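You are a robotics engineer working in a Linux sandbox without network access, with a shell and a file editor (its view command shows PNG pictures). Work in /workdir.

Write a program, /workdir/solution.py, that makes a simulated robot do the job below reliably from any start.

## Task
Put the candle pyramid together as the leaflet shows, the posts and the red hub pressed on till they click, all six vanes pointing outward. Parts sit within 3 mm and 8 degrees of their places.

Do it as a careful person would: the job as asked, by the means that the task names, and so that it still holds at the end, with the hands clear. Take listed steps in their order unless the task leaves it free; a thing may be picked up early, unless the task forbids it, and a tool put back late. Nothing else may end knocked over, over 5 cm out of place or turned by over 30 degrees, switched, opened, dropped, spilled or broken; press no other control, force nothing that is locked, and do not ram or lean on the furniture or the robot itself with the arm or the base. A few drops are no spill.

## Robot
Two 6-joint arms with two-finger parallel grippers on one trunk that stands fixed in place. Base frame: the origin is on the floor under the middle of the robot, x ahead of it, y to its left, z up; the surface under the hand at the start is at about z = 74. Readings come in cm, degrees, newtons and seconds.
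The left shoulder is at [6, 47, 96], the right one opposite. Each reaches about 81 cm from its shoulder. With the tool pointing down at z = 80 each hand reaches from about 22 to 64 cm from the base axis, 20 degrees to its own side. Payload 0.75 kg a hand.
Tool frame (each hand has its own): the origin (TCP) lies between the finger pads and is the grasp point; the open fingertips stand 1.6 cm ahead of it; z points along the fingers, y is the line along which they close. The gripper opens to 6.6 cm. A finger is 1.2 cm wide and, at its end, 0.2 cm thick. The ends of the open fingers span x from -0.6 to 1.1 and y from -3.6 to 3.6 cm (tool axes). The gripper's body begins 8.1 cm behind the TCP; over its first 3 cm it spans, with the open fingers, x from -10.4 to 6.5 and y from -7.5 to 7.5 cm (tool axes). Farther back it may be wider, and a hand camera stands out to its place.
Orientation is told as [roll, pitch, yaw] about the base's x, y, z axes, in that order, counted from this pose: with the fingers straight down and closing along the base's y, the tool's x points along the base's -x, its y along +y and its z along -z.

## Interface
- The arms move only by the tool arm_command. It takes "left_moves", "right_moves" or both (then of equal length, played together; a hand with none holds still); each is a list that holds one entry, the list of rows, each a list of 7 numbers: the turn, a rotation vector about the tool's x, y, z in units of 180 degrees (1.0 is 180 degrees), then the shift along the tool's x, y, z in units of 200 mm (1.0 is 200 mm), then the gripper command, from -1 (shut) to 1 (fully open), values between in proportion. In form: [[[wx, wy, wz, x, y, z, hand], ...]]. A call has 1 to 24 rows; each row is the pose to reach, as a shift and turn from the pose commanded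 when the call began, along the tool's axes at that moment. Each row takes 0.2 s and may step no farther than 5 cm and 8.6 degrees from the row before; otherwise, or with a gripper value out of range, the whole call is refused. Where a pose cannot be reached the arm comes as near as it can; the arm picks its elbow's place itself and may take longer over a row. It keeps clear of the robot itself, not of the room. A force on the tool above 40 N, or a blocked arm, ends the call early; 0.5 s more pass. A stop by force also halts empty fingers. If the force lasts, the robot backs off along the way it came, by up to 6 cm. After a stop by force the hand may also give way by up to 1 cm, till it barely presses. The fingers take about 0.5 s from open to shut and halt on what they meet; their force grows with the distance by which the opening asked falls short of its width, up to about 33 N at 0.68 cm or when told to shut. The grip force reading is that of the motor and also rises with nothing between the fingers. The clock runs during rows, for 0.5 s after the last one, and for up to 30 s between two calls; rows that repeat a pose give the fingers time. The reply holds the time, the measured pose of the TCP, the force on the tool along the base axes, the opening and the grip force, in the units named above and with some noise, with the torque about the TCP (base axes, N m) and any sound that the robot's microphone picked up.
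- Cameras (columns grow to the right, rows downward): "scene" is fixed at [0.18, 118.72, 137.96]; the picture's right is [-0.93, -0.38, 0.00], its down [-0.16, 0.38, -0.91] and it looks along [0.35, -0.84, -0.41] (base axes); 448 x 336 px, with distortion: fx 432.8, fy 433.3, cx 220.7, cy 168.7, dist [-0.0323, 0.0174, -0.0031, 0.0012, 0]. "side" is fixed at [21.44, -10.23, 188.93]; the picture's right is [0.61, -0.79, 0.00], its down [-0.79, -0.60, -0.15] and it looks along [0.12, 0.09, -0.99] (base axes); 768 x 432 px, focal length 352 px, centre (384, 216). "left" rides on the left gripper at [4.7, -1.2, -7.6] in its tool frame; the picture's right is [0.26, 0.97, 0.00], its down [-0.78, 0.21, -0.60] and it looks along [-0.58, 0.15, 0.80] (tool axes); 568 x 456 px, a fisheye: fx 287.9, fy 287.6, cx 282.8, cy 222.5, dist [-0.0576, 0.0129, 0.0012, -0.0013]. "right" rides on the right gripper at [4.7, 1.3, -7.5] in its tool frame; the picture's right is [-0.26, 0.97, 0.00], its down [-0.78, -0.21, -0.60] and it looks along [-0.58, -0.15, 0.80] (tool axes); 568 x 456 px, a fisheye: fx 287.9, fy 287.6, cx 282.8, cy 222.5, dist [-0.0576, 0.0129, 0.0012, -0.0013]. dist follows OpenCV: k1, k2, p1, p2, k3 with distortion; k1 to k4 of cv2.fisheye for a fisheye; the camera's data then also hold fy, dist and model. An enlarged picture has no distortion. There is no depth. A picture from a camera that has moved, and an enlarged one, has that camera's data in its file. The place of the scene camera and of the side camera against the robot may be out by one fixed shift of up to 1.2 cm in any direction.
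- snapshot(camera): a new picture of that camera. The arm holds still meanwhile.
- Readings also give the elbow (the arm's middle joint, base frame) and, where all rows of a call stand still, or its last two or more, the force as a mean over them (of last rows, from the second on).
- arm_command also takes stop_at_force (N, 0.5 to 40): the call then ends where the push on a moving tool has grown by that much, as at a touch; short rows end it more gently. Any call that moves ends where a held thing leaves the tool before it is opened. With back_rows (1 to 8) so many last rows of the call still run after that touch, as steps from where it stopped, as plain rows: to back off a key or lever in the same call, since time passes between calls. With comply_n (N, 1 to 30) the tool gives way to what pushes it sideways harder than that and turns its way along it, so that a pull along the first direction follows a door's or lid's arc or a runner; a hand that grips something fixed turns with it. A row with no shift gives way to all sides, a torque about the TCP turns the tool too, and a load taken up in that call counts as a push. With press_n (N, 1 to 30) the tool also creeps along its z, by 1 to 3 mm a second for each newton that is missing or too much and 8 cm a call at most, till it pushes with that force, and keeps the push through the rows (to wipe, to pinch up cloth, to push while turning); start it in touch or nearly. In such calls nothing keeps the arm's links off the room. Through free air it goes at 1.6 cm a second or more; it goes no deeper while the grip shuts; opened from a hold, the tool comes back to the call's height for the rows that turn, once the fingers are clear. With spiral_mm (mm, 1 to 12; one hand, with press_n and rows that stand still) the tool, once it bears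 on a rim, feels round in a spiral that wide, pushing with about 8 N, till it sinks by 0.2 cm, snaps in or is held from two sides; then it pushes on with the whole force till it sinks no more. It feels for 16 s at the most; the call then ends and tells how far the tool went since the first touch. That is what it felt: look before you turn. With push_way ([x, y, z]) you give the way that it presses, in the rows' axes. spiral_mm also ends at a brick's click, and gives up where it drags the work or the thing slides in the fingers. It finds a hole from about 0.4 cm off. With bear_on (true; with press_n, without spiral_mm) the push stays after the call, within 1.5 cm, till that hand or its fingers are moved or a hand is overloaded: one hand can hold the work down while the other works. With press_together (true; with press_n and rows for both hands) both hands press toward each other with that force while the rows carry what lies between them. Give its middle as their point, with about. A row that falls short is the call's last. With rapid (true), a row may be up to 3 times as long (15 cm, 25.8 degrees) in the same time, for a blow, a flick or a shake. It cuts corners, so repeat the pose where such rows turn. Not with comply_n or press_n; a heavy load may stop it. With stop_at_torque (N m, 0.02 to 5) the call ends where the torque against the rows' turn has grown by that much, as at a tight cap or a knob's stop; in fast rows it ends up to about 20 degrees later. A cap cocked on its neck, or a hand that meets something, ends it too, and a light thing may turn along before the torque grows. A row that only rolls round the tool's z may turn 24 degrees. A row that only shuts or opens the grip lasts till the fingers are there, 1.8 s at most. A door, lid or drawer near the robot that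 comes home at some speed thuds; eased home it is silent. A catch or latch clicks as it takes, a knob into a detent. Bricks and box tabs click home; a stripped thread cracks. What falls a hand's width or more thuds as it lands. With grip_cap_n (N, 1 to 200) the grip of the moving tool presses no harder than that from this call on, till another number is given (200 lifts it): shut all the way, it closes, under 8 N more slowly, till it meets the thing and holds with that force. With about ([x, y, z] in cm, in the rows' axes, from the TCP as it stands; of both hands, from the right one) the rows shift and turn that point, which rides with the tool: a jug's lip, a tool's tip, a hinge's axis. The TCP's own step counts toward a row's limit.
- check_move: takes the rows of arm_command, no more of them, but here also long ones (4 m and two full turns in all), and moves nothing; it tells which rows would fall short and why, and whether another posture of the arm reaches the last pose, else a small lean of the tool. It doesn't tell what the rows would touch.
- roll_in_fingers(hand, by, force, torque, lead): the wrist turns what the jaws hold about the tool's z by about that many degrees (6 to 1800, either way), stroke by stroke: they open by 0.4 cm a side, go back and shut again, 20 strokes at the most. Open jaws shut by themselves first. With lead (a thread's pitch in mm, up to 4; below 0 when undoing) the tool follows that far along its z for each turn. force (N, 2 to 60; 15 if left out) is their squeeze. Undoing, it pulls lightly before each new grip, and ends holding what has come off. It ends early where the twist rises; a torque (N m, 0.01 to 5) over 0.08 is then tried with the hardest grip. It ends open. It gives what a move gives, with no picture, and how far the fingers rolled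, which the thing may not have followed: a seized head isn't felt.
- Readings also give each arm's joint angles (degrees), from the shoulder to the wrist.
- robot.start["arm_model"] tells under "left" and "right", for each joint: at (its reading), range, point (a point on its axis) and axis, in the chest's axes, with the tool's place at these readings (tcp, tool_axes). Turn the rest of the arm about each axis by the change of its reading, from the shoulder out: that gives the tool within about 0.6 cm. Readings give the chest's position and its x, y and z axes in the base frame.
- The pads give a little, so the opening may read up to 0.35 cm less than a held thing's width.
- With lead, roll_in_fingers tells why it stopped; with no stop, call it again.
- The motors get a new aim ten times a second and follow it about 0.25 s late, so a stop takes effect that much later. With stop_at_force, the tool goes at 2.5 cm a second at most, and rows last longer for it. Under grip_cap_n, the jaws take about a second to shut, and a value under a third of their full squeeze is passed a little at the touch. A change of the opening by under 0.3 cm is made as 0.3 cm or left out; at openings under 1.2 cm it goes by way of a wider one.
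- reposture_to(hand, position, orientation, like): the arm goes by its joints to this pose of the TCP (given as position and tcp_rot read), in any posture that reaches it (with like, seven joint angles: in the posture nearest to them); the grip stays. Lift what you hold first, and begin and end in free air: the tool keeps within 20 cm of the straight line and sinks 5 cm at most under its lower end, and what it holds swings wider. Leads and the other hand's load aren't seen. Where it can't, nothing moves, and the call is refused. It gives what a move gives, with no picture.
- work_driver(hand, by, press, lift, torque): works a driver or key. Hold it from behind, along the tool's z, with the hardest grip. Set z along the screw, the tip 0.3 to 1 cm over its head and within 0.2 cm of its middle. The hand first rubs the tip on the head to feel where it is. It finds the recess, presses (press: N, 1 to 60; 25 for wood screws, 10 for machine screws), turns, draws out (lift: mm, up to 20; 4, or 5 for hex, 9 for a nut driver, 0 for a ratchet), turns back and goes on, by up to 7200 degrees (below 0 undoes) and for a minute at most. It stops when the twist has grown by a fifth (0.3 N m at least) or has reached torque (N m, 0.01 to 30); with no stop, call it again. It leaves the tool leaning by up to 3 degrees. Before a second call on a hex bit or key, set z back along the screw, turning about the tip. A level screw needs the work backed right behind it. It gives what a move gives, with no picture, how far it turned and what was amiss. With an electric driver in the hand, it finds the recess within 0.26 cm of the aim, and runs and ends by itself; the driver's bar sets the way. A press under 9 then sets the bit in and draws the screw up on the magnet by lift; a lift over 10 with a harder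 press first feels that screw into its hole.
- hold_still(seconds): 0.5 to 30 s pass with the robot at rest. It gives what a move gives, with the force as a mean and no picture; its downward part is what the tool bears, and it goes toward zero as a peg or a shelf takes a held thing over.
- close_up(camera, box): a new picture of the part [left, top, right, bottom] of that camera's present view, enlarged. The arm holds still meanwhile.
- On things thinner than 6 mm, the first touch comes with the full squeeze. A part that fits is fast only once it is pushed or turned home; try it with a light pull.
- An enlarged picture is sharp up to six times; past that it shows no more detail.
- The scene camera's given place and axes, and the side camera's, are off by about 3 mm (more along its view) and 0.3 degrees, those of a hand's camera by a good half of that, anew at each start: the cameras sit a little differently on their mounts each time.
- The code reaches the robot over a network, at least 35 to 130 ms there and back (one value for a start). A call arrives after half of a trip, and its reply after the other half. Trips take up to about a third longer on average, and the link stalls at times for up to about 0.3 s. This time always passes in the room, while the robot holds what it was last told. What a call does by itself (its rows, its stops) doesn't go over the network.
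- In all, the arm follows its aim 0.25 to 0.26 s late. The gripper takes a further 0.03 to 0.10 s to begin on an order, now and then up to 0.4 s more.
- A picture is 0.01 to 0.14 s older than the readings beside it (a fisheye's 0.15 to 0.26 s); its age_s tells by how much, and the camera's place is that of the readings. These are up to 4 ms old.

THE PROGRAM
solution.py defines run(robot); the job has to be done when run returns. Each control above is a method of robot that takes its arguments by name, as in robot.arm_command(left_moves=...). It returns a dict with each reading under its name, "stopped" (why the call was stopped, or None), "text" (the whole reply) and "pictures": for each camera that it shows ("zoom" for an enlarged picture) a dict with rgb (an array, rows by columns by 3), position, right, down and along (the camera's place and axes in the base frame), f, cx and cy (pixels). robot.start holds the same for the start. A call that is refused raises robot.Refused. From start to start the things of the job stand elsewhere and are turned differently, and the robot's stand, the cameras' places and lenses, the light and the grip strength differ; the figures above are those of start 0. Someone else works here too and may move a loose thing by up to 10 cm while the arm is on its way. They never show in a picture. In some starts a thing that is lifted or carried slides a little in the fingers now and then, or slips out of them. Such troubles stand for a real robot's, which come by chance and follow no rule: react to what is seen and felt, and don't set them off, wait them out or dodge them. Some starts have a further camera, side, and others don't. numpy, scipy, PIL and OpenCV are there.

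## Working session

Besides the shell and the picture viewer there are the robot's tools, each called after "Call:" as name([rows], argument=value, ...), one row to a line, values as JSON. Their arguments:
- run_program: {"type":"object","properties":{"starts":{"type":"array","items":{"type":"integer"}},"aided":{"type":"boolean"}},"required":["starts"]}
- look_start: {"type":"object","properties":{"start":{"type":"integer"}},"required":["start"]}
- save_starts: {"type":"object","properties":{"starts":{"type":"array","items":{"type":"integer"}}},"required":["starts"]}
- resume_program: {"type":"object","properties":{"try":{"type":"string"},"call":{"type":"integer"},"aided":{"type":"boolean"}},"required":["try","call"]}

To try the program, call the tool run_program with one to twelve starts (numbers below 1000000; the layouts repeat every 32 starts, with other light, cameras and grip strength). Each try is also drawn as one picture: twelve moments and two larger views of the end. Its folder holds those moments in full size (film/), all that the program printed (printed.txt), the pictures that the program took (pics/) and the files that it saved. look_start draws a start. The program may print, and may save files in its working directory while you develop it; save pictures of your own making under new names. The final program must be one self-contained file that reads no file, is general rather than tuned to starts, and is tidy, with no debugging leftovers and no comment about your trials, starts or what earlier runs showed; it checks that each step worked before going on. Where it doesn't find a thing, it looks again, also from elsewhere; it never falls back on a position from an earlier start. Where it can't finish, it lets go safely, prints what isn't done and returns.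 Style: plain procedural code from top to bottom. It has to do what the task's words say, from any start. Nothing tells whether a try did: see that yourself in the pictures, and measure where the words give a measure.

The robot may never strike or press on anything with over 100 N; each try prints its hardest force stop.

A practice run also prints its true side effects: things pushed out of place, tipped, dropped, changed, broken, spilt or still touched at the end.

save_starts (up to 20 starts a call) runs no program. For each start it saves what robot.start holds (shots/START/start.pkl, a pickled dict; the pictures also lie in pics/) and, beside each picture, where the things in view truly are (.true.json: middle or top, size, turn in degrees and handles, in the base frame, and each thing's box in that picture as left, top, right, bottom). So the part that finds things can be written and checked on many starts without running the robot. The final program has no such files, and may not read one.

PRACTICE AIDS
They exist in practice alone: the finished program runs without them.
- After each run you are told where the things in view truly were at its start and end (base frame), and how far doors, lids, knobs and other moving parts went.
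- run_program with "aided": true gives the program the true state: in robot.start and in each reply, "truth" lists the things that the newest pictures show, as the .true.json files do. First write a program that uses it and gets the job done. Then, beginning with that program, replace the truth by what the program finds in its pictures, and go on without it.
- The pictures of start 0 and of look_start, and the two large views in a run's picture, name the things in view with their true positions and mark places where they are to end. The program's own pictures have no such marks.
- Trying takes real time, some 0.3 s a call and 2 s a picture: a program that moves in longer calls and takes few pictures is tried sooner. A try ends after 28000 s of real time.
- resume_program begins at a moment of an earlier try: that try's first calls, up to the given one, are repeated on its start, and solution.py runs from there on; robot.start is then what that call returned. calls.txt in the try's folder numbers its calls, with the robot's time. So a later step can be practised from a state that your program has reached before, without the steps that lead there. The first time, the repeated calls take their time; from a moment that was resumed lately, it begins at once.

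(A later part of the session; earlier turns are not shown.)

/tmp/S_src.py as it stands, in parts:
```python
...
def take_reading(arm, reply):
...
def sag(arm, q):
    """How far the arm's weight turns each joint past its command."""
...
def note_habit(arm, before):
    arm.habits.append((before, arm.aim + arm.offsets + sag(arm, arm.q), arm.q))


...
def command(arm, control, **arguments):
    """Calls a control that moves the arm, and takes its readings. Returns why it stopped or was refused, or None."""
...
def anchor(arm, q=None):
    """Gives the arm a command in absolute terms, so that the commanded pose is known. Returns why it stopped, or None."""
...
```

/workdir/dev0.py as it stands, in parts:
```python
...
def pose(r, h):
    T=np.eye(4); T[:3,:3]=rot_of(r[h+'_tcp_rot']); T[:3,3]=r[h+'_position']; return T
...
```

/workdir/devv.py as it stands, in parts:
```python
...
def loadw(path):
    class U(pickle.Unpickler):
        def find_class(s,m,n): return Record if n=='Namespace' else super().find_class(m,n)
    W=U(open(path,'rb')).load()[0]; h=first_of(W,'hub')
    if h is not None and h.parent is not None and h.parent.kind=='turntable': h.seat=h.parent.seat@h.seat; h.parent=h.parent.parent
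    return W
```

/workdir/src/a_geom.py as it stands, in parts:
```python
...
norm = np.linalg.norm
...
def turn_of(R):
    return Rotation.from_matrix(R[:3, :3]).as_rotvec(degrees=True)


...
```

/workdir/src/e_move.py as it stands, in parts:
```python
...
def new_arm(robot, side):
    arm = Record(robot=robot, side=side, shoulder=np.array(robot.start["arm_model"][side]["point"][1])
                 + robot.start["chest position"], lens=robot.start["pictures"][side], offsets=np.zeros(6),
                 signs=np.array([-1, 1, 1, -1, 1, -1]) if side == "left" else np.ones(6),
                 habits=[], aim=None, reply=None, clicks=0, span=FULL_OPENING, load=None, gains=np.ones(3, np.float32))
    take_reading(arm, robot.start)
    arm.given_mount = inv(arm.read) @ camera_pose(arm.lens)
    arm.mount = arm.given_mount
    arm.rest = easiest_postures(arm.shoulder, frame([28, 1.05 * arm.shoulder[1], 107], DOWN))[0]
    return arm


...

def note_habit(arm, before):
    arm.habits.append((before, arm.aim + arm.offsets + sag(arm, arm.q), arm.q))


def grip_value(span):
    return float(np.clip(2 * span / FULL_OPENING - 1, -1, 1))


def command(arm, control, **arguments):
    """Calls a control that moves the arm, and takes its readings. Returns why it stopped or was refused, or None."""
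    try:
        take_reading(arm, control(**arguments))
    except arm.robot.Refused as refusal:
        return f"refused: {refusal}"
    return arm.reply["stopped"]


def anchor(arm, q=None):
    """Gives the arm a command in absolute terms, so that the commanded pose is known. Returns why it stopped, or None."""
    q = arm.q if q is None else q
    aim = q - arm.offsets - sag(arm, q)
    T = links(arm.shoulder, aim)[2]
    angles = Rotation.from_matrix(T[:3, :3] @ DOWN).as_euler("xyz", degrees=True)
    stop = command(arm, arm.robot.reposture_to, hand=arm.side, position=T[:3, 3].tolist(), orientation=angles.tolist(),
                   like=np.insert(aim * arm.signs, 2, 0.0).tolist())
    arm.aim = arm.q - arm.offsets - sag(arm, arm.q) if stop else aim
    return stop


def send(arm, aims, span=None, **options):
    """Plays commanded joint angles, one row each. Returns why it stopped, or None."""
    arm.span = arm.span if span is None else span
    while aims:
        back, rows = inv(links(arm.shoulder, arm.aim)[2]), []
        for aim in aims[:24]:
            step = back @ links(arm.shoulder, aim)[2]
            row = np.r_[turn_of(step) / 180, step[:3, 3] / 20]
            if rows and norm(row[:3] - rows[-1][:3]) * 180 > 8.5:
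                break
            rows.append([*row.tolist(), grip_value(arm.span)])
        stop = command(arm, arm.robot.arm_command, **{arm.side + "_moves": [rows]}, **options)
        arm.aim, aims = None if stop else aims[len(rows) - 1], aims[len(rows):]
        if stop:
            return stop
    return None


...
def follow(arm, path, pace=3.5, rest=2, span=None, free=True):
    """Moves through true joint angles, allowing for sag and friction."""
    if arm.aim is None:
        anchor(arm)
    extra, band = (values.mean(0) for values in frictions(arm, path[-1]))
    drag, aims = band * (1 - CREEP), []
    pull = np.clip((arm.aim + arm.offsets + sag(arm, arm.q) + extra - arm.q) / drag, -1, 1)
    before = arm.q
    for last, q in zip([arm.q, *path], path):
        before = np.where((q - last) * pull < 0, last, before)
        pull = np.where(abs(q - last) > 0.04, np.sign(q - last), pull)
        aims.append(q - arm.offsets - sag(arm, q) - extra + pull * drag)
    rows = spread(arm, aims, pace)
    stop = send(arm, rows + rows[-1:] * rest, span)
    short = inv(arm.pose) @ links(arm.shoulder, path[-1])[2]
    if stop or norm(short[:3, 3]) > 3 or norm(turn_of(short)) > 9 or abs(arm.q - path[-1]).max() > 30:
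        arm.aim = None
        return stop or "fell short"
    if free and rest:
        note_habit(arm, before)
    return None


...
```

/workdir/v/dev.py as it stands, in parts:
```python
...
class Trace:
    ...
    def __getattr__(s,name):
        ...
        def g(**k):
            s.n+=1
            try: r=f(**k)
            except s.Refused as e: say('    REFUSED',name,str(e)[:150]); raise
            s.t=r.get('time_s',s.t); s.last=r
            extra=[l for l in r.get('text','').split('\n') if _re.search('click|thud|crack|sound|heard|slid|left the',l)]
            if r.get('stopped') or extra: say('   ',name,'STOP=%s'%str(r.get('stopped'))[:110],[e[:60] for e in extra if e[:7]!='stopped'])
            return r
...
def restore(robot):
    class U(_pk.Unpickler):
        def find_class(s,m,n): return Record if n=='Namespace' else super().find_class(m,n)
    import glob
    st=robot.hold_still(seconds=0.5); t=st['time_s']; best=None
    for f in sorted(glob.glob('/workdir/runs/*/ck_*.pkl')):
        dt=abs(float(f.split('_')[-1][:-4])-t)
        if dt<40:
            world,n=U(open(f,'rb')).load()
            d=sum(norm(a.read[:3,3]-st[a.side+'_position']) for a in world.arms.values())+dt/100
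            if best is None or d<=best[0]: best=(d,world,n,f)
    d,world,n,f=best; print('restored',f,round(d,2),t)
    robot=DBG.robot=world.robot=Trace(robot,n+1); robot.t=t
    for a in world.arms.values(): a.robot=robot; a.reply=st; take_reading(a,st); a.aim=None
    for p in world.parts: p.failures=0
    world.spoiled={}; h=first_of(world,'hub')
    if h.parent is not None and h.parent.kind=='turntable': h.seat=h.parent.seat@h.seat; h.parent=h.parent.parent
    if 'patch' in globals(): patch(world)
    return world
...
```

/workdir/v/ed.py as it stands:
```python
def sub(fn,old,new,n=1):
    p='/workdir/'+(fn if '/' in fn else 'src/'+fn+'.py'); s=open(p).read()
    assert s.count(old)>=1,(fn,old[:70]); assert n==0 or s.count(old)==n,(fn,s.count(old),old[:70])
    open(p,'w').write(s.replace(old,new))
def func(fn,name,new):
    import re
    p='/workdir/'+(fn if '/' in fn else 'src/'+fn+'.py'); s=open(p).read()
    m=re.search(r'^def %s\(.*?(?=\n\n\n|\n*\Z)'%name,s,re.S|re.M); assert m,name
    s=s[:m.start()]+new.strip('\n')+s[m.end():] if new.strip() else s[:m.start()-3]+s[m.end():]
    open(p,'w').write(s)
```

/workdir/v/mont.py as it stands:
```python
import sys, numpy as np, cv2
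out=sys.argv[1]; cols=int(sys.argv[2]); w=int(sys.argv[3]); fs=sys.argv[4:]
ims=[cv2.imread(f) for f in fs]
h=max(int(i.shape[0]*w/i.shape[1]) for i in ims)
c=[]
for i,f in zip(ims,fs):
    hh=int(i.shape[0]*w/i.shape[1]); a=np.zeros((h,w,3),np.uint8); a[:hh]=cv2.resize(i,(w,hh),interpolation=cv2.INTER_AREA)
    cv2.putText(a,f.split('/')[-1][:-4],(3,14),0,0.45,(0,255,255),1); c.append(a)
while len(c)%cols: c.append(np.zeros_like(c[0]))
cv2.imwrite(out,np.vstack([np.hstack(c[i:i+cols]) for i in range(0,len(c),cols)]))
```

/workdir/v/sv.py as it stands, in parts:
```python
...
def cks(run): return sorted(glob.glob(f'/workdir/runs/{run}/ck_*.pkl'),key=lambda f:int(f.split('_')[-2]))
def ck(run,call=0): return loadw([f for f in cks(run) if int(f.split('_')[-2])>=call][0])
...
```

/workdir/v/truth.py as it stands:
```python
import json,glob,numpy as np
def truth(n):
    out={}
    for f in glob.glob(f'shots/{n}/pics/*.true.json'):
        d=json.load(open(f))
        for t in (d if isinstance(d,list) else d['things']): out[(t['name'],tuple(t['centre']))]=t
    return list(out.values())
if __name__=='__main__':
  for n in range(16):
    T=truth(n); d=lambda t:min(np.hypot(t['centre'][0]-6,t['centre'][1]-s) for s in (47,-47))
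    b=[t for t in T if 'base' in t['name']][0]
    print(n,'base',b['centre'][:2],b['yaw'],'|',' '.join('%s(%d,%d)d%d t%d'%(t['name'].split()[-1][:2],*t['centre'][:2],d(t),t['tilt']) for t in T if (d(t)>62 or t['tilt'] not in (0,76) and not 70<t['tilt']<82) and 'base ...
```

```bash
cd /workdir && v/L 051_start98 680 880 | cut -c1-165 | grep -v "fit \(base\|post\|crown\|tree\|turn\|cand\)" | head -110
```

```text
[681 1311s]   d164 amiss vane 0.68/325 0.73/189 [ 20. -43.] h 0 lean 2.8
[681 1311s] sits_well vane True (3s)
[681 1311s] place vane True open [6.6, 2.49] clicks 4 (64s)
[681 1311s] next_way == vane cost 13.0 pick by -90 right tilt 10 w3.6/3.2 at [ 30. -18.] (15s)
[683 1324s]   d165 fit hub r 0.67 n303 turn [0.3 0.5 0.3] shift [-0.06 -0.03  0.07] 0.2s
[685 1326s]   d166 fit hub r 0.67 n580 turn [ 0.1  0.4 -0.1] shift [ 0.01 -0.03  0.08] 0.1s
[687 1329s]   settle [-5. 17. 13.] [-3. -2.  1.] -> [ 2. 10.  5.] [-8. -4. -1.]
[691 1340s] follow: fell short [-2.41 -1.53  6.16  0.91 -3.65 -3.78]
[692 1340s]   d167 fit hub r 0.71 n183 turn [ 0.   0.1 12.3] shift [-0.02  0.07 -0.  ] 0.5s
[692 1340s] swing hub -90 True (44s)
[692 1340s] next_way == vane cost 10.1 pick by 0 right tilt 10 w3.6/3.2 at [ 30. -18.] (5s)
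[693 1340s]     REFUSED reposture_to it found no way there; nothing moved
[695 1352s]   d168 fit vane r 0.82 n224 turn [-0.3 -0.4 -0.1] shift [ 0.01 -0.03  0.01] 0.1s
[697 1354s]   d169 fit vane r 0.78 n449 turn [-0.6  0.5 -0.1] shift [-0.    0.03  0.06] 0.2s
[701 1361s]   settle [  -4. -149. -123.] [-0. -0.  2.] -> [ -5. -85. -61.] [-0.  0.  2.]
[702 1363s] pick vane False open [6.6, 5.58] clicks 4 (29s)
[702 1363s] next_way == vane cost 9.6 pick by 0 right tilt 3 w3.6/3.2 at [ 30. -18.] (6s)
[704 1371s]   d170 fit vane r 0.82 n224 turn [ 0.6 -0.3  0.1] shift [-0.03 -0.   -0.04] 0.0s
[706 1373s]   d171 fit vane r 0.81 n448 turn [-0.   0.1 -0. ] shift [0.01 0.   0.02] 0.1s
[710 1379s]   settle [ -3. -79. -60.] [-3. -4.  2.] -> [  8. -62. -33.] [1. 2. 1.]
[711 1381s] pick vane False open [6.6, 5.58] clicks 4 (20s)
[711 1381s] next_way == vane cost 10.4 pick by 0 right tilt 15 w0.7/0.7 at [ 30. -18.] (15s)
[713 1392s]   d172 fit vane r 0.84 n224 turn [-0.3  0.4  0.4] shift [ 0.01  0.01 -0.02] 0.0s
[715 1394s]   d173 fit vane r 0.75 n305 turn [-0.1 -0.2 -0. ] shift [ 0.    0.01 -0.03] 0.0s
[716 1396s]   settle [  28. -124. -115.] [-4. -6. 18.] -> [  28. -124. -115.] [-4. -6. 18.]
[717 1399s] pick vane False open [6.6, 2.7] clicks 4 (20s)
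[717 1399s] next_way == vane cost 10.4 pick by 0 right tilt 30 w1.1/1.1 at [ 40. -39.] (8s)
[720 1414s]   d174 fit vane r 0.79 n225 turn [ 0.3  0.3 -0.2] shift [0.02 0.03 0.04] 0.0s
[722 1416s]   d175 fit vane r 0.74 n318 turn [ 0.1 -0.4  0.1] shift [ 0.   -0.03 -0.01] 0.0s
[726 1422s]   settle [ -33. -185.  -34.] [2. 1. 2.] -> [ -28. -175.  -29.] [ 0. -0.  2.]
[727 1424s] pick vane False open [6.6, 3.09] clicks 4 (25s)
[727 1424s] next_way == vane cost 10.5 pick by 0 right tilt 34 w1.5/1.1 at [ 40. -39.] (23s)
[729 1435s]   d176 fit vane r 0.82 n226 turn [-0.5  0.3  0. ] shift [-0.01  0.01 -0.06] 0.1s
[731 1437s]   d177 fit vane r 0.81 n396 turn [-0.1  0.1 -0. ] shift [-0.   -0.    0.01] 0.1s
[735 1443s]   settle [ -27. -158.  -20.] [2. 1. 1.] -> [ -18. -151.  -19.] [ 1.  1. -0.]
[736 1445s] pick vane False open [6.6, 3.48] clicks 4 (24s)
[736 1445s] next_way == vane cost 10.9 pick by 0 right tilt 15 w0.7/0.7 at [ 30. -18.] (7s)
[738 1456s]   d178 fit vane r 0.84 n222 turn [ 0.3 -0.6 -0.5] shift [ 0.02 -0.01  0.01] 0.0s
[740 1458s]   d179 fit vane r 0.81 n339 turn [ 0.1 -0.3  0. ] shift [-0.01  0.   -0.03] 0.0s
[741 1460s]   settle [   1. -100. -136.] [-5. -6. 22.] -> [   1. -100. -136.] [-5. -6. 22.]
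[742 1462s] pick vane False open [6.6, 2.7] clicks 4 (20s)
[742 1462s] next_way == vane cost 11.0 pick by 0 right tilt 9 w3.6/3.2 at [ 30. -18.] (13s)
[744 1473s]   d180 fit vane r 0.82 n226 turn [-0.   0.7  0. ] shift [0.12 0.16 0.05] 0.1s
[746 1475s]   d181 fit vane r 0.80 n452 turn [ 0.  0. -0.] shift [-0.    0.   -0.01] 0.1s
[750 1480s]   settle [-15. -88. -72.] [1. 2. 3.] -> [ -7. -81. -64.] [1. 0. 2.]
[751 1483s] pick vane False open [6.6, 5.58] clicks 4 (22s)
[751 1483s] next_way == vane cost 10.8 pick by 0 right tilt 4 w3.6/3.2 at [ 30. -18.] (23s)
[753 1495s]   d182 fit vane r 0.82 n224 turn [-0.  -0.1  0. ] shift [-0.01 -0.01 -0.01] 0.1s
[755 1497s]   d183 fit vane r 0.82 n448 turn [ 0.1 -0.1  0. ] shift [ 0.    0.   -0.02] 0.1s
[759 1503s]   settle [ 15. -70. -59.] [-3. -4.  3.] -> [  7. -69. -43.] [1. 2. 1.]
[760 1505s] pick vane False open [6.6, 5.58] clicks 4 (24s)
[760 1505s] next_way == vane cost 11.5 pick by 0 right tilt 15 w3.2/3.2 at [ 30. -18.] (9s)
[762 1515s]   d184 fit vane r 0.85 n225 turn [-0.2  0.2 -0.1] shift [-0.01 -0.04  0.04] 0.1s
[764 1517s]   d185 fit vane r 0.84 n450 turn [ 0.   0.  -0.1] shift [ 0.01  0.01 -0.  ] 0.1s
[768 1523s]   settle [ 18. -73. -50.] [-3. -3.  2.] -> [ 14. -73. -38.] [0. 0. 1.]
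[769 1525s] pick vane False open [6.6, 5.19] clicks 4 (24s)
[769 1525s] next_way == vane cost 11.1 pick by 0 right tilt 30 w0.7/0.7 at [ 30. -18.] (11s)
[771 1538s]   d186 fit vane r 0.80 n225 turn [-0.2  0.   0.3] shift [ 0.1  -0.12  0.11] 0.1s
[773 1540s]   d187 fit vane r 0.78 n332 turn [0.  0.2 0.4] shift [-0.03  0.03 -0.05] 0.1s
[777 1546s]   settle [  18. -107.  -91.] [-6. -5. 10.] -> [  10. -113.  -86.] [-0.  0. 12.]
[778 1548s] pick vane False open [6.6, 2.7] clicks 4 (29s)
[778 1548s] next_way == vane cost 11.2 pick by 0 right tilt 15 w0.7/0.7 at [ 30. -18.] (11s)
[780 1556s]   d188 fit vane r 0.84 n224 turn [-0.2  0.3  0.1] shift [ 0.03  0.25 -0.06] 0.2s
[782 1558s]   d189 fit vane r 0.74 n268 turn [-0.2 -0.1  0. ] shift [-0.01  0.01 -0.02] 0.1s
[786 1564s]   settle [ -9. -70. -57.] [-3. -3.  2.] -> [ -6. -64. -36.] [ 2.  1. -0.]
[787 1566s] pick vane False open [6.6, 2.7] clicks 4 (22s)
[787 1566s] next_way == vane cost 11.1 pick by 0 right tilt 29 w0.7/0.7 at [ 30. -18.] (25s)
[790 1586s]   d190 fit vane r 0.81 n221 turn [ 0.7 -0.7 -0.8] shift [ 0.04  0.03 -0.  ] 0.0s
[792 1588s]   d191 fit vane r 0.79 n339 turn [ 0.1 -0.2 -0. ] shift [-0.01  0.   -0.04] 0.0s
[794 1591s]   settle [  22.  -98. -103.] [-2. -5. 15.] -> [  17. -105. -104.] [-7. -7. 16.]
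[795 1593s] pick vane False open [6.6, 2.7] clicks 4 (31s)
[795 1593s] next_way == vane cost 11.3 pick by 0 right tilt 5 w3.6/3.2 at [ 30. -18.] (19s)
[798 1612s]   d192 fit vane r 0.86 n205 turn [-0.3  0.1  0.1] shift [0.08 0.19 0.05] 0.0s
[800 1614s]   d193 fit vane r 0.77 n404 turn [ 0.3 -1.  -0.2] shift [-0.02  0.01 -0.02] 0.0s
[804 1620s]   settle [ -8. -65. -65.] [ 0. -0.  2.] -> [  9. -41. -47.] [-3. -3.  2.]
[805 1622s]     shut 200 1.95 28.3
[806 1625s] pick vane True open [6.6, 1.92] clicks 4 (38s)
[807 1625s]   d194 fit vane r 0.54 n144 turn [-0.2  0.7  2.5] shift [ 0.35 -0.18 -0.03] 0.0s
[807 1625s] next_way == vane cost 7.8 pass by 0 w0.2 (1s)
[814 1645s]   d195 fit vane l 0.62 n197 turn [0.1 7.1 1.3] shift [0.07 0.06 0.03] 0.2s
[816 1648s]   d196 fit vane l 0.65 n395 turn [-0.7  0.7  0.3] shift [-0.01 -0.11 -0.09] 0.3s
[817 1650s]   settle [2. 7. 5.] [-3.  6.  2.] -> [2. 7. 5.] [-3.  6.  2.]
[818 1651s]     shut 200 0.12 28.2
[820 1656s] hand_over vane True open [0.12, 3.3] clicks 4 (53s)
[821 1656s]   d197 fit vane l 0.56 n161 turn [ 1.5  0.8 -1.7] shift [0.03 0.01 0.04] 0.1s
[821 1656s] next_way == vane cost 12.8 pass by -90 w0.7 (3s)
[824 1666s]   d198 fit hub r 0.75 n311 turn [-0.2  0.3  0.2] shift [ 0.   -0.04 -0.07] 0.3s
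[826 1669s]   d199 fit hub r 0.54 n617 turn [-0.2  0.2 -0.3] shift [ 0.07 -0.07  0.07] 0.2s
[830 1675s]   settle [  35. -100. -121.] [-1. -1.  2.] -> [ 19. -76. -71.] [5. 3. 3.]
[831 1677s] swing hub -90 False (34s)
[832 1677s]   d200 fit vane l 0.55 n158 turn [-0.8  0.4 -0.9] shift [-0.04  0.06  0.04] 0.1s
[832 1677s] next_way == vane cost 14.9 pass by -90 w0.7 (2s)
[834 1681s]   d201 fit hub r 0.75 n323 turn [-0.2  0.2  0.4] shift [-0.01  0.09  0.02] 0.7s
[836 1683s]   d202 fit hub r 0.58 n594 turn [ 0.4 -0.1 -0.5] shift [0.04 0.03 0.05] 0.1s
[840 1689s]   settle [  -5.  -51. -112.] [4. 1. 3.] -> [  1. -52. -90.] [0. 0. 1.]
[841 1691s] swing hub -90 False (24s)
[842 1691s]   d203 fit vane l 0.56 n157 turn [-0.2  0.1 -0.2] shift [-0.01  0.05 -0.02] 0.0s
[842 1691s] next_way == vane cost 16.9 pass by -90 w0.7 (1s)
[844 1695s]   d204 fit hub r 0.74 n319 turn [-0.1  0.3  0.5] shift [-0.04 -0.04  0.05] 0.3s
[846 1697s]   d205 fit hub r 0.74 n597 turn [-0.1  0.3 -0. ] shift [0.01 0.   0.05] 0.2s
[850 1703s]   settle [ -5. -58. -94.] [-2. -1.  0.] -> [ -2. -56. -84.] [0. 0. 1.]
[851 1705s] swing hub -90 False (25s)
[852 1705s]   d206 fit vane l 0.56 n157 turn [-0.1  0.1 -0.1] shift [-0.    0.04  0.  ] 0.0s
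[852 1705s] next_way == vane NO WAY (1s)
[857 1723s] set_down True (25s)
[869 1750s]   d207 fit vane l 0.30 n875 turn [-1.8 -7.2  2.8] shift [ 0.74  0.38 -0.69] 0.1s
[869 1750s] take_stock True views 4  (2s)
[869 1750s] look_for_lost parts 25 (42s)
```

```bash
cd /workdir && grep -h "REFUSED\|fell short\|STOP=[^N]" runs/051_*/log.txt -H | cut -c6-200 | head -70; sed -n '326,333p;353,366p' runs/051_start75/calls.txt | cut -c1-200; ls runs/051_start75 | head; ls runs/051_start75/d06[01]*
```

```text
051_start72/log.txt:[389 752s]     arm_command STOP=stopped in row 5 (left hand): the held thing left the tool; the commanded pose is now the measured one []
051_start74/log.txt:[698 1228s] follow: fell short [ -19.19    2.83   -3.05 -125.44   42.78  100.83]
051_start75/log.txt:[230 469s]     arm_command STOP=stopped in row 8 (right hand): the held thing left the tool; the commanded pose is now the measured one []
051_start76/log.txt:[332 612s] follow: fell short [-58.62 -51.75  -3.61 -91.26 -11.54  44.14]
051_start76/log.txt:[520 935s] follow: fell short [ 0.4   2.97 -0.06 -0.7  -2.09  0.28]
051_start76/log.txt:[523 938s]     arm_command STOP=stopped in row 6 (right hand): the force on the tool passed its limit at 40 N (the readings are from after the []
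051_start76/log.txt:[545 978s]     arm_command STOP=stopped in row 8 (right hand): the force on the tool passed its limit at 40 N (the readings are from after the []
051_start76/log.txt:[548 981s]     arm_command STOP=stopped in row 4 (right hand): the force on the tool passed its limit at 40 N (the readings are from after the []
051_start76/log.txt:[551 984s]     arm_command STOP=stopped in row 5 (right hand): the force on the tool passed its limit at 40 N (the readings are from after the []
051_start76/log.txt:[669 1160s]     REFUSED reposture_to it found no way there; nothing moved
051_start76/log.txt:[672 1161s]     REFUSED reposture_to it found no way there; nothing moved
051_start76/log.txt:[688 1194s]     REFUSED reposture_to it found no way there; nothing moved
051_start98/log.txt:[691 1340s] follow: fell short [-2.41 -1.53  6.16  0.91 -3.65 -3.78]
051_start98/log.txt:[693 1340s]     REFUSED reposture_to it found no way there; nothing moved
326 648.4 s close_up
327 650.3 s arm_command
328 650.4 s close_up
329 651.5 s arm_command
330 652.7 s arm_command
331 653.9 s arm_command
332 655.2 s arm_command
333 657.2 s arm_command
353 704.2 s close_up
354 706.9 s arm_command
355 707.0 s close_up
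356 707.1 s close_up
357 708.7 s arm_command
358 709.9 s arm_command
359 711.2 s arm_command
360 712.5 s arm_command
361 714.3 s arm_command
362 716.2 s arm_command
363 717.5 s arm_command
364 718.7 s arm_command
365 718.8 s close_up
366 721.3 s arm_command
calls.txt
ck_190_372.0.pkl
ck_197_413.1.pkl
ck_222_444.4.pkl
ck_230_468.8.pkl
ck_242_489.7.pkl
ck_251_510.6.pkl
ck_273_541.3.pkl
ck_280_556.7.pkl
ck_308_594.1.pkl
runs/051_start75/d060_seat.jpg
runs/051_start75/d061_amiss.jpg
```

```bash
cd /workdir && python3 v/mont.py v/a.png 3 420 runs/051_start75/d041*.jpg runs/051_start75/d059*.jpg runs/051_start75/d060*.jpg; cat > /tmp/t.py <<'E'
from sv import *
for c in (323,333,343,414,487):
    W=ck('051_start75',c); a=W.arms['left']
    print(c,'q',a.q.round(1),'aim',None if a.aim is None else (a.aim+a.offsets+sag(a,a.q)-a.q).round(1),a.force,a.pose[:3,3].round(1),W.arms['right'].pose[:3,3].round())
    for b,t,af in a.habits[-3:]: print('     ',(t-af).round(1))
E
./py /tmp/t.py; v/L 051_start75 190 275 | grep -v "fit\|amiss" | cut -c1-170
```

```text
323 q [  6.1 -25.5 113.    0.2  92.6   6.3] aim [ 0.5 -1.2  1.  -0.1  0.3 -0.1] [ 3.2 -0.4  1.1] [ 28.3  49.4 107. ] [42. -8. 95.]
      [-0.3  0.1  1.4  0.2 -0.6 -0. ]
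      [ 0.4 -1.3  0.9  0.2  0.   0. ]
      [ 0.5 -1.2  1.  -0.1  0.3 -0.1]
333 q [-60.6  -5.3 152.7  47.3  28.   77.7] aim [-0.   2.5  1.1  7.6 -2.1 -7.7] [ 1.9 -1.3 -3.4] [23.6 29.9 82.8] [42. -8. 95.]
      [  0.7   3.7   0.9  11.   -0.8 -11.3]
      [  0.7   3.8   0.7  11.   -0.9 -11.2]
      [  0.6   3.8   0.7  11.1  -0.8 -11.6]
343 q [-55.7  -4.4 148.2  39.   29.9  91. ] aim [-1.2  1.5  3.   7.5 -3.3 -9.6] [-0.2 -1.1 -3.1] [25.5 29.6 83.6] [42. -8. 95.]
      [ -0.8   3.9   2.1  14.9  -0.9 -16.9]
      [ -1.2   3.9   2.4  15.3  -0.8 -17.7]
      [ -1.5   3.9   2.6  15.6  -0.8 -18.1]
414 q [ -51.9   46.5   59.2  -12.1   52.9 -142.4] aim [-0.2 -2.6  6.5 -0.2 -5.3  1. ] [-0.9  0.  -1.6] [41.8 -4.  86. ] [ 34. -12.  87.]
      [-0.8 -2.3  6.5 -0.  -5.2  0.1]
      [-0.8 -2.2  6.2  0.1 -5.   0.1]
      [-0.5 -2.1  6.2  0.  -4.9  0.5]
487 q [ -49.7   49.6   53.3  -19.    59.1 -120.1] aim [-0.8 -2.9  6.9 -0.4 -4.8  1.4] [ 3.4 -3.9 -1. ] [42.1 -4.2 86.1] [ 34. -12.  87.]
      [-0.4 -1.8  7.1 -0.7 -5.3  1.9]
      [-0.4 -1.8  6.9 -0.7 -5.   1.7]
      [-0.8 -1.6  6.7 -0.6 -5.1  1.4]
[190 372s] take_stock True views 82  (6s)
[190 372s]   : base [42.  -7.6 76.5] [0. 0. 1.]
[190 372s]   : leaflet [63.2 -4.2 74.1] [-0.  0.  1.]
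[190 372s]   : wide rack [32.8 11.9 73.9] [-0.  0.  1.]
[190 372s]   : wide rack [31.3 26.2 74. ] [ 0. -0.  1.]
[190 372s]   : wide rack [ 28.5 -42.3  73.9] [ 0. -0.  1.]
[190 372s]   : long rack [ 46.9 -24.6  74.1] [0. 0. 1.]
[190 372s]   : long rack [ 46.9 -39.1  74.1] [ 0. -0.  1.]
[190 372s]   : turntable [53.5 11.6 75.4] [0.34 0.09 0.94]
[190 372s]   : tree [23.6 -5.3 75.1] [ 0. -0.  1.]
[190 372s]   : tree [25.8 30.  74.9] [0.01 0.01 1.  ]
[190 372s]   : post [31.3 31.5 75.6] [ 0. -0.  1.]
[190 372s]   : post [30.8 20.  75.8] [0.01 0.02 1.  ]
[190 372s]   : post [31.3 25.9 75.6] [0.01 0.   1.  ]
[190 372s]   : crown [60.1 27.4 73.9] [0.01 0.   1.  ]
[190 372s]   : hub [ 28.6 -26.7  74.1] [-0.   -0.01  1.  ]
[190 372s]   : vane [ 56.1 -43.4  74.4] [ 0.95 -0.17  0.26]
[190 372s]   : vane [ 40.8 -31.3  74.7] [0.28 0.92 0.27]
[190 372s]   : vane [ 61.5 -38.6  74.5] [0.36 0.89 0.28]
[190 372s]   : vane [ 33.6 -37.   75.3] [0.31 0.49 0.82]
[190 372s]   : vane [ 53.8 -31.8  74.6] [0.33 0.9  0.28]
[190 372s]   : vane [ 47.3 -49.2  74.5] [ 0.9  -0.35  0.27]
[190 372s]   : candle [ 28.  -36.1  73.9] [ 0.07 -0.07  0.99]
[190 372s]   : tree [25.4 35.4 75. ] [0.01 0.03 1.  ]
[190 372s]   : candle [ 28.5 -41.9  73.9] [-0.   -0.02  1.  ]
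[190 372s]   : candle [ 28.4 -47.8  73.9] [-0.01  0.01  1.  ]
[190 372s] surveyed; MB 438
[190 372s] next_way == turntable cost 0.6 pick by 0 left tilt 20 w0.5/0.5 at [54. 12.] (0s)
[195 409s]   settle [ -9. -12.   2.] [-9.  5.  1.] -> [ -9. -12.   2.] [-9.  5.  1.]
[196 411s]     shut 200 0.4 27.4
[197 413s] pick turntable True open [0.4, 6.6] clicks 0 (46s)
[198 413s] next_way == turntable cost 0.0 place by 0 tilt 34 (0s)
[205 426s]   d5 seat turntable 2 0.84/451 [-29.   4. 348.] [ 0.6  0.  -0. ]
[208 428s]   d7 seat turntable 2 0.84/444 [ 34.  13. 254.] [ 0.1 -0.1 -0. ]
[222 444s] sits_well turntable True (2s)
[222 444s] place turntable True open [1.8, 6.6] clicks 0 (64s)
[222 444s] next_way == tree cost 0.9 pick by 0 right tilt 55 w2.3/2.3 at [24. -5.] (7s)
[228 463s]   settle [-14.  -2.   5.] [-3. -3.  3.] -> [-14.  -2.   5.] [-3. -3.  3.]
[229 466s]     shut 10 2.28 8.3
[230 469s]     arm_command STOP=stopped in row 8 (right hand): the held thing left the tool; the commanded pose is now the measured one []
[230 469s] follow: stopped in row 8 (right hand): the held thing left the tool; the commanded pose is now the measured one [ 0.07  0.05  0.38 -0.02 -0.08  0.19]
[230 469s] pick tree True open [1.8, 0.0] clicks 0 (31s)
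[242 490s] take_stock True views 4  (2s)
[242 490s] look_for_lost parts 25 (34s)
[242 490s] next_way == tree cost 1.2 pick by 0 right tilt 21 w2.3/2.3 at [24. -6.] (1s)
[249 505s]   settle [-2. 15.  9.] [-1. -4.  5.] -> [-2.  1. -1.] [-4. -5.  2.]
[250 508s]     shut 10 2.22 8.0
[251 511s] pick tree True open [1.8, 2.24] clicks 0 (29s)
[252 511s] next_way == tree cost 0.0 place by 0 tilt 70 (0s)
[258 524s]   d21 seat tree 2 0.83/349 [ -2. -38. 257.] [-0.8  0.5  0. ]
[261 526s]   d23 seat tree 2 0.83/348 [-11.   7. 201.] [-0.3  0.3  0. ]
[273 541s] sits_well tree True (2s)
[273 541s] place tree True open [6.56, 3.62] clicks 0 (59s)
[273 541s] next_way == tree cost 1.1 pick by 0 left tilt 36 w2.3/2.3 at [25. 35.] (1s)
```

View /workdir/v/a.png

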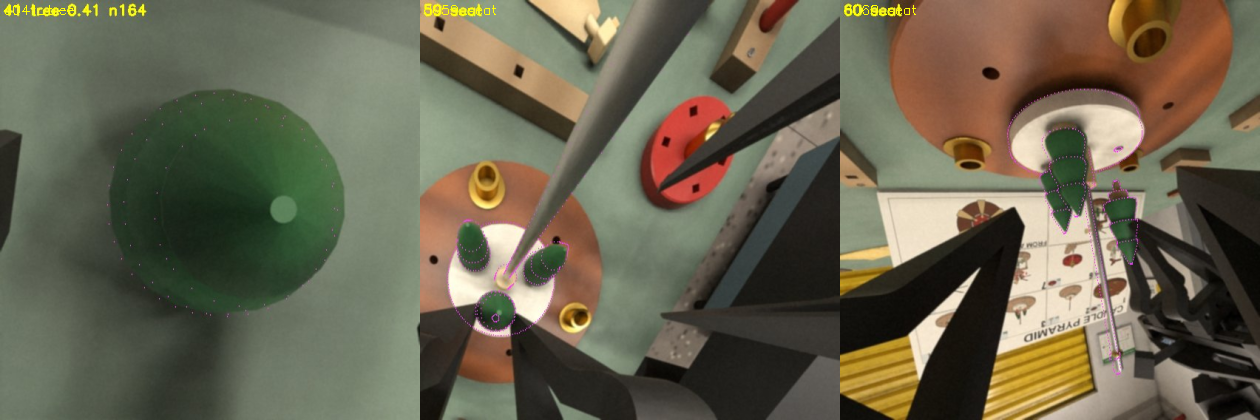

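```bash
cd /workdir && cat > solution.py <<'E'
import numpy as np
def show(tag,r):
    keep=[l for l in r['text'].split('\n') if not l.startswith(('left_','right_','chest','time_s','pictures'))]
    print(tag,r['left_position'],r['right_position'],r['stopped'],keep)
def run(robot):
    r=robot.hold_still(seconds=0.5); print(sorted(r))
    r=robot.arm_command(left_moves=[[[0,0,0,k*0.2,0,0,1] for k in range(1,8)]+[[0,0,0,1.4,0,0,1]]*2]); show('toward the stand',r)
    r=robot.arm_command(left_moves=[[[0,0,0,0,0,0,1]]*2]); show('zero',r)
    r=robot.arm_command(left_moves=[[[0,0,0,-k*0.2,0,0,1] for k in range(1,8)]+[[0,0,0,-1.4,0,0,1]]*2]); show('back',r)
    r=robot.arm_command(left_moves=[[[0,0,0,0,-k*0.2,0,1] for k in range(1,7)]+[[0,0,0,0,-1.2,0,1]]*2]); show('toward the other',r)
    r=robot.arm_command(left_moves=[[[0,0,0,0,0,0,1]]*2]); show('zero',r)
    try: r=robot.reposture_to(hand='left',position=r['left_position'],orientation=r['left_tcp_rot']); show('anchor',r)
    except robot.Refused as e: print('refused',e)
    r=robot.arm_command(left_moves=[[[0,0,0,0,k*0.2,0,1] for k in range(1,7)]+[[0,0,0,0,1.2,0,1]]*2]); show('back',r)
    r=robot.arm_command(left_moves=[[[0,0,0,-k*0.2,0,0,1] for k in range(1,10)]+[[0,0,0,-1.8,0,0,1]]*2]); show('far',r)
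    r=robot.arm_command(left_moves=[[[0,0,0,k*0.2,0,0,1] for k in range(1,10)]+[[0,0,0,1.8,0,0,1]]*2]); show('back',r)
E
cat > /tmp/t.py <<'E'
from sv import *
R=[]
for run in sorted(glob.glob('/workdir/runs/051_*')):
    run=run.split('/')[-1]; W=loadw(cks(run)[-1])
    for a in W.arms.values():
        r=np.array([abs(t-af) for b,t,af in a.habits]); R.append(r)
        big=np.flatnonzero(r.max(1)>2.2)
        print(run,a.side[0],len(r),np.percentile(r,98,axis=0).round(1),'big',[(int(k),r[k].max().round(1).item(),int(r[k].argmax())) for k in big][:12],len(big))
E
./py /tmp/t.py
```

```text
051_start100 l 141 [0.6 1.1 0.9 0.9 0.5 0.8] big [] 0
051_start100 r 164 [0.6 1.1 1.  0.7 0.5 0.8] big [] 0
051_start105 l 172 [0.4 1.1 1.  0.8 0.5 0.8] big [] 0
051_start105 r 174 [0.4 1.1 1.1 1.  0.6 1.1] big [] 0
051_start70 l 151 [0.5 1.2 1.3 0.5 0.9 0.8] big [] 0
051_start70 r 172 [0.5 1.1 0.8 0.5 0.4 0.7] big [] 0
051_start71 l 163 [0.6 1.  1.2 0.7 0.7 0.8] big [] 0
051_start71 r 155 [0.6 1.1 1.  0.6 0.6 0.7] big [] 0
051_start72 l 234 [0.7 1.3 1.2 0.8 0.7 0.9] big [] 0
051_start72 r 201 [0.7 1.4 1.6 1.4 1.2 1.4] big [(126, 2.3, 5), (127, 2.5, 5), (129, 2.5, 5)] 3
051_start74 l 162 [0.4 1.1 1.  0.7 0.6 0.7] big [] 0
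051_start74 r 151 [0.8 1.2 1.  0.6 0.5 0.7] big [] 0
051_start75 l 205 [ 1.   3.8  7.1 11.1  5.4 11.6] big [(35, 2.2, 5), (67, 11.1, 5), (68, 11.3, 5), (69, 11.2, 5), (70, 11.6, 5), (71, 7.7, 5), (72, 10.0, 5), (73, 12.0, 5), (74, 16.9, 5), (75, 17.7, 5), (76, 18.1, 5), (77, 6.2, 2)] 139
051_start75 r 77 [0.6 1.  1.1 1.  0.7 0.9] big [] 0
051_start76 l 237 [0.5 1.2 1.1 0.7 0.7 0.9] big [] 0
051_start76 r 174 [0.7 1.5 1.  0.6 0.7 0.8] big [] 0
051_start77 l 191 [0.6 1.2 1.2 0.6 0.6 0.8] big [] 0
051_start77 r 184 [0.6 1.1 1.2 0.6 0.6 0.8] big [] 0
051_start78 l 203 [0.7 1.1 1.3 1.1 0.8 1.2] big [] 0
051_start78 r 209 [0.9 1.2 1.5 0.9 0.8 1.2] big [(93, 2.2, 2), (97, 2.5, 2)] 2
051_start79 l 175 [0.6 1.1 0.9 0.6 0.6 0.6] big [] 0
051_start79 r 159 [0.5 1.1 0.8 0.7 0.6 0.9] big [] 0
051_start98 l 123 [0.5 1.1 1.1 0.8 0.6 1. ] big [] 0
051_start98 r 238 [2.9 2.9 2.9 2.6 1.4 2.2] big [(147, 2.7, 1), (148, 2.7, 1), (149, 2.6, 1), (150, 2.6, 1), (151, 2.6, 1), (152, 2.5, 1), (154, 2.4, 1), (155, 2.6, 1), (156, 2.2, 1), (157, 2.2, 1), (158, 2.2, 1), (160, 2.4, 1)] 84
```

Call:
resume_program(try="051_start75", call=1)

```text
start 75: the program ran to its end; ended at 19 s after 10 calls; force stops 0; side effects: none; picture: runs/052_start75/film.png
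truly, at the start (base frame, cm): pyramid base middle [42.0, -7.3, 75.9], turned 0.0 degrees; turntable middle [56.4, 12.7, 83.3], turned 147.0 degrees; fir tree middle [25.0, 35.5, 77.4], turned 172.0 degrees; candle middle [28.5, -36.3, 77.7], turned -90.0 degrees; fir tree middle [25.6, 30.3, 77.4], turned -82.0 degrees; candle middle [28.5, -41.8, 77.7], turned -90.0 degrees; fir tree middle [23.7, -5.0, 77.4], turned -145.0 degrees; candle middle [28.5, -47.3, 77.7], turned -90.0 degrees; three-armed crown middle [59.2, 29.4, 75.3], turned 113.0 degrees; vane middle [44.8, -31.5, 75.1], turned -18.0 degrees; vane middle [65.3, -39.2, 75.1], turned -23.0 degrees; vane middle [57.6, -32.4, 75.1], turned -22.0 degrees; vane middle [37.3, -38.4, 75.6], turned -32.0 degrees; vane middle [55.9, -47.0, 75.1], turned -101.0 degrees; vane middle [46.5, -52.7, 75.1], turned -112.0 degrees; post middle [31.0, 31.7, 82.4], turned -90.0 degrees
truly, at the end (base frame, cm): pyramid base middle [42.0, -7.3, 75.9], turned 0.0 degrees; turntable middle [56.4, 12.7, 83.3], turned 147.0 degrees; fir tree middle [25.0, 35.5, 77.4], turned 172.0 degrees; candle middle [28.5, -36.3, 77.7], turned -90.0 degrees; fir tree middle [25.6, 30.3, 77.4], turned -82.0 degrees; candle middle [28.5, -41.8, 77.7], turned -90.0 degrees; fir tree middle [23.7, -5.0, 77.4], turned -145.0 degrees; candle middle [28.5, -47.3, 77.7], turned -90.0 degrees; three-armed crown middle [59.2, 29.4, 75.3], turned 113.0 degrees; vane middle [44.8, -31.5, 75.1], turned -18.0 degrees; vane middle [65.3, -39.2, 75.1], turned -23.0 degrees; vane middle [57.6, -32.4, 75.1], turned -22.0 degrees; vane middle [37.3, -38.4, 75.6], turned -32.0 degrees; vane middle [55.9, -47.0, 75.1], turned -101.0 degrees; vane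 middle [46.5, -52.7, 75.1], turned -112.0 degrees; post middle [31.0, 31.7, 82.4], turned -90.0 degrees
['chest axes', 'chest position', 'left_elbow', 'left_force', 'left_ft_torque', 'left_grasp_force', 'left_joint angles', 'left_mean force', 'left_opening', 'left_position', 'left_tcp_rot', 'pictures', 'right_elbow', 'right_force', 'right_ft_torque', 'right_grasp_force', 'right_joint angles', 'right_mean force', 'right_opening', 'right_position', 'right_tcp_rot', 'stopped', 'text', 'time_s']
toward the stand [3.99, 15.54, 104.95] [28.3, -5.38, 104.92] None ["left joints allow a turn about the tool's z of: [260.0, -80.0]"]
zero [3.98, 15.55, 104.95] [28.3, -5.38, 104.92] None ["left joints allow a turn about the tool's z of: [260.0, -80.0]"]
back [31.55, 15.72, 104.87] [28.3, -5.38, 104.93] None ["left joints allow a turn about the tool's z of: [220.0, -120.0]"]
toward the other [37.84, 6.31, 105.42] [33.56, -9.51, 105.67] stopped in row 5 (left hand): the arm was blocked (hand on the other arm); the commanded pose is now the measured one ['left hand out of reach, approached as far as the arm can: row 4 (row 4: the arm is stretched; short by 2.0 cm and 0.0 degrees)', "left joints allow a turn about the tool's z of: [230.0, -110.0]", 'stops so far: 1', 'stopped in row 5 (left hand): the arm was blocked (hand on the other arm); the commanded pose is now the measured one']
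zero [37.93, 6.45, 105.29] [33.86, -9.72, 105.67] None ["left joints allow a turn about the tool's z of: [230.0, -110.0]", 'stops so far: 1']
anchor [37.96, 6.43, 104.68] [33.86, -9.73, 105.67] None ['stops so far: 1']
back [34.36, 29.93, 105.5] [33.86, -9.74, 105.66] None ["left joints allow a turn about the tool's z of: [210.0, -130.0]", 'stops so far: 1']
far [56.14, 33.21, 105.47] [33.86, -9.75, 105.66] None ['left hand out of reach, approached as far as the arm can: row 6 (row 6: the arm is stretched; short by 1.8 cm and 0.0 degrees)', "left joints allow a turn about the tool's z of: [190.0, -150.0]", 'stops so far: 1']
back [20.8, 28.07, 105.81] [33.85, -9.76, 105.65] None ["left joints allow a turn about the tool's z of: [230.0, -110.0]", 'stops so far: 1']
```

```bash
cd /workdir && cat > /tmp/e.py <<'E'
from ed import *
sub('e_move','habits=[], aim=None, reply=None,','habits=[], anchored=False, reply=None,')
func('e_move','note_habit','''def note_habit(arm, before):
    """Notes where a free move came to rest. Farther off than friction explains, the commanded pose is not what it seems."""
    target = arm.aim + arm.offsets + sag(arm, arm.q)
    arm.anchored &= abs(target - arm.q).max() < 2.4
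    if arm.anchored:
        arm.habits.append((before, target, arm.q))
''')
func('e_move','command','''def command(arm, control, **arguments):
    """Calls a control that moves the arm, and takes its readings. Returns why it did not get there, or None."""
    try:
        take_reading(arm, control(**arguments))
    except arm.robot.Refused as refusal:
        return f"refused: {refusal}"
    return arm.reply["stopped"] or ("cut short" if "out of reach" in arm.reply["text"] else None)
''')
sub('e_move','''    arm.aim = arm.q - arm.offsets - sag(arm, arm.q) if stop else aim
''','''    arm.aim, arm.anchored = arm.q - arm.offsets - sag(arm, arm.q) if stop else aim, not stop
''')
sub('e_move','''        arm.aim, aims = None if stop else aims[len(rows) - 1], aims[len(rows):]
        if stop:
            return stop
''','''        arm.aim, aims = aims[len(rows) - 1], aims[len(rows):]
        if stop:
            arm.anchored = False
            return stop
''')
sub('e_move','''    if arm.aim is None:
        anchor(arm)''','''    if not arm.anchored:
        anchor(arm)''',0)
sub('e_move','''    if stop or norm(short[:3, 3]) > 3 or norm(turn_of(short)) > 9 or abs(arm.q - path[-1]).max() > 30:
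        arm.aim = None
        return stop or "fell short"
''','''    if stop == "cut short" and norm(short[:3, 3]) < 1 and norm(turn_of(short)) < 4:
        return None
    if stop or norm(short[:3, 3]) > 3 or norm(turn_of(short)) > 9 or abs(arm.q - path[-1]).max() > 30:
        arm.anchored = False
        return stop or "fell short"
''')
sub('v/dev.py','a.aim=None','a.anchored=False')
sub('v/dev.py',"'click|thud|crack|sound|heard|slid|left the'","'click|thud|crack|sound|heard|slid|left the|out of reach'")
sub('v/dev.py',"[e[:60] for e in extra if e[:7]!='stopped']","[e[-90:] for e in extra if e[:7]!='stopped']")
E
./py /tmp/e.py; grep -n "\.aim" src/*.py | grep -v e_move; v/L 051_start76 490 575 | cut -c1-175 | grep -v "fit \(base\|post\|crown\|tree\|turn\|cand\)" | head -60
```

```text
[491 890s]   d85 seat hub 2 0.73/453 [ 11. -25. 157.] [-0.7  0.8  0. ]
[497 897s]   d86 amiss hub 0.74/422 0.73/271 [ 2. -8.] h 50 lean 0.2
[500 902s]     push 5 [0. 0.] read [ -6. -13.  -9.] [ 0.  -0.  -0.1 -0.6  0.6 -0.1] [-0.4  0.4  8.6]
[501 902s]   d87 amiss hub 0.72/398 0.74/272 [-14. -19.] h 10 lean 0.5
[502 904s]     push 8 [14. 19.] read [ -6. -12. -10.] [ 0.1 -0.1  0.1 -0.7  0.3 -0.1] [ 0.1  1.2 11.2]
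[503 904s]   d88 amiss hub 0.73/398 0.74/272 [-14. -19.] h 9 lean 0.5
[504 905s]     push 11 [27. 38.] read [  2.  -6. -14.] [ 0.2 -0.   0.2 -1.1 -0.3 -0.3] [ 0.9  1.6 14.1]
[505 905s]   d89 amiss hub 0.75/395 0.74/273 [ -3. -15.] h 5 lean 1.1
[506 907s]     arm_command STOP=None ['heard: snap']
[506 907s]     push 14 [30. 53.] read [ -7.  -2. -25.] [ 0.4 -0.1  0.4 -1.9 -0.4 -0.2] [-1.  -0.2 16.2]
[507 910s]     push 0 [0. 0.] read [-16.  18.   8.] [ 0.2  0.1 -0.3  0.2  0.3  0.3] [4.  4.4 0.4]
[509 915s] place hub 1 open [6.57, 3.46] clicks 4 (92s)
[509 915s] next_way == vane cost 3.6 pick by 0 right tilt 34 w1.6/1.2 at [ 64. -29.] (0s)
[512 923s]   d90 fit vane r 0.82 n165 turn [-0.1  0.9  0.2] shift [-0.02 -0.07 -0.08] 0.0s
[514 925s]   d91 fit vane r 0.72 n319 turn [0.3 0.6 0.2] shift [ 0.    0.02 -0.01] 0.3s
[518 930s]   settle [ -9.  20. -49.] [-13.  -4.   7.] -> [-15.  19. -43.] [-16.  -6.  13.]
[519 932s]     shut 200 1.22 33.1
[520 935s] follow: fell short [ 0.4   2.97 -0.06 -0.7  -2.09  0.28]
[520 935s] pick vane True open [6.57, 1.09] clicks 4 (24s)
[521 935s]   d92 fit vane r 0.76 n146 turn [-1.3  1.   0.1] shift [ 0.04  0.1  -0.06] 0.1s
[521 935s] next_way == vane cost 0.6 place by 0 tilt 31 (0s)
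[523 938s]     arm_command STOP=stopped in row 6 (right hand): the force on the tool passed its limit at 40 N (the readings are from after the []
[523 938s] follow: stopped in row 6 (right hand): the force on the tool passed its limit at 40 N (the readings are from after the stop); the commanded pose is n
[523 938s] go failed right [ 12.09  52.21  59.17  23.6   55.97 -72.46] [47.39 40.83 42.93 -1.45 64.61  2.4 ]
[523 938s] place vane False open [6.57, 0.0] clicks 4 (5s)
[524 938s]   d93 fit vane r 0.05 n99 turn [ 1.2 -0.3  0. ] shift [ 0.01 -0.06 -0.01] 0.2s
[534 958s]   d94 fit vane r 0.15 n868 turn [-1.6 -1.7 -0.7] shift [-0.12  0.08 -0.48] 0.1s
[534 958s]   d95 fit vane r 0.82 n369 turn [ 0.5  0.3 -0.1] shift [-0.03 -0.01 -0.03] 0.0s
[534 958s]   d96 fit vane r 0.73 n356 turn [ 0.4 -1.1 -0. ] shift [ 0.01  0.02 -0.07] 0.0s
[534 958s]   d97 fit vane r 0.86 n438 turn [-3.9 -3.7 -2.1] shift [ 0.06 -0.01 -0.07] 0.0s
[534 958s]   d98 fit vane r 0.78 n548 turn [ 1.5 -0.3  1.2] shift [ 0.04 -0.03 -0.05] 0.1s
[534 958s] take_stock True views 4  (2s)
[534 958s] look_for_lost parts 24 (30s)
[534 958s] next_way == vane cost 3.9 pick by 0 right tilt 44 w1.6/1.2 at [ 64. -29.] (0s)
[537 967s]   d99 fit vane r 0.84 n181 turn [-0.  -0.1 -0. ] shift [-0.02 -0.02 -0.13] 0.0s
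[539 969s]   d100 fit vane r 0.81 n361 turn [ 0.1 -0.3  0. ] shift [-0.    0.02 -0.  ] 0.1s
[543 974s]   settle [ -4.   3. -21.] [-9. -3.  6.] -> [ -7.   3. -21.] [-2. -1.  6.]
[544 976s]     shut 200 1.19 33.2
[545 978s]     arm_command STOP=stopped in row 8 (right hand): the force on the tool passed its limit at 40 N (the readings are from after the []
[545 978s] follow: stopped in row 8 (right hand): the force on the tool passed its limit at 40 N (the readings are from after the stop); the commanded pose is n
[545 978s] pick vane True open [6.57, 1.09] clicks 4 (22s)
[546 978s]   d101 fit vane r 0.44 n123 turn [-1.3 -0.8  0.2] shift [ 0.04 -0.04 -0.04] 0.0s
[546 978s] next_way == vane cost 2.1 place by 0 tilt 46 (0s)
[548 981s]     arm_command STOP=stopped in row 4 (right hand): the force on the tool passed its limit at 40 N (the readings are from after the []
[548 981s] follow: stopped in row 4 (right hand): the force on the tool passed its limit at 40 N (the readings are from after the stop); the commanded pose is n
[548 981s] go failed right [   5.31   53.63   68.04   50.53   52.41 -119.26] [47.03 30.29 68.46 -0.42 34.61  2.21]
[548 981s] place vane False open [6.57, 1.09] clicks 4 (4s)
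[549 981s]   d102 fit vane r 0.42 n123 turn [-1.6 -0.7  1. ] shift [ 0.05 -0.05  0.06] 0.1s
[549 981s] next_way == vane cost 3.1 place by 0 tilt 47 (0s)
[551 984s]     arm_command STOP=stopped in row 5 (right hand): the force on the tool passed its limit at 40 N (the readings are from after the []
[551 984s] follow: stopped in row 5 (right hand): the force on the tool passed its limit at 40 N (the readings are from after the stop); the commanded pose is n
[551 984s] go failed right [  8.84  50.7   69.44  38.8   46.31 -95.22] [47.2  29.82 69.86 -1.48 32.38  4.73]
[551 984s] place vane False open [6.57, 1.12] clicks 4 (5s)
[552 984s]   d103 fit vane r 0.40 n134 turn [0.5 0.2 2.2] shift [ 0.11 -0.09 -0.09] 0.6s
[552 984s] next_way == vane cost 3.7 place by 0 tilt 38 (0s)
[557 994s]   d105 seat vane 2 0.89/314 [  1.  15. 369.] [ 0.5  1.  -2. ]
[560 996s]   d107 seat vane 2 0.88/309 [ 10.   8. 178.] [ 4.  -1.8 -1. ]
[565 1001s]   d108 amiss vane 0.87/301 0.60/120 [-6.  4.] h 117 lean 8.5
[568 1003s]   d110 seat vane 2 0.89/313 [-21.   3. 214.] [-0.6  1.3 -0.2]
[575 1010s]   d111 amiss vane 0.86/290 0.45/90 [ 3. -4.] h 40 lean 2.6
```

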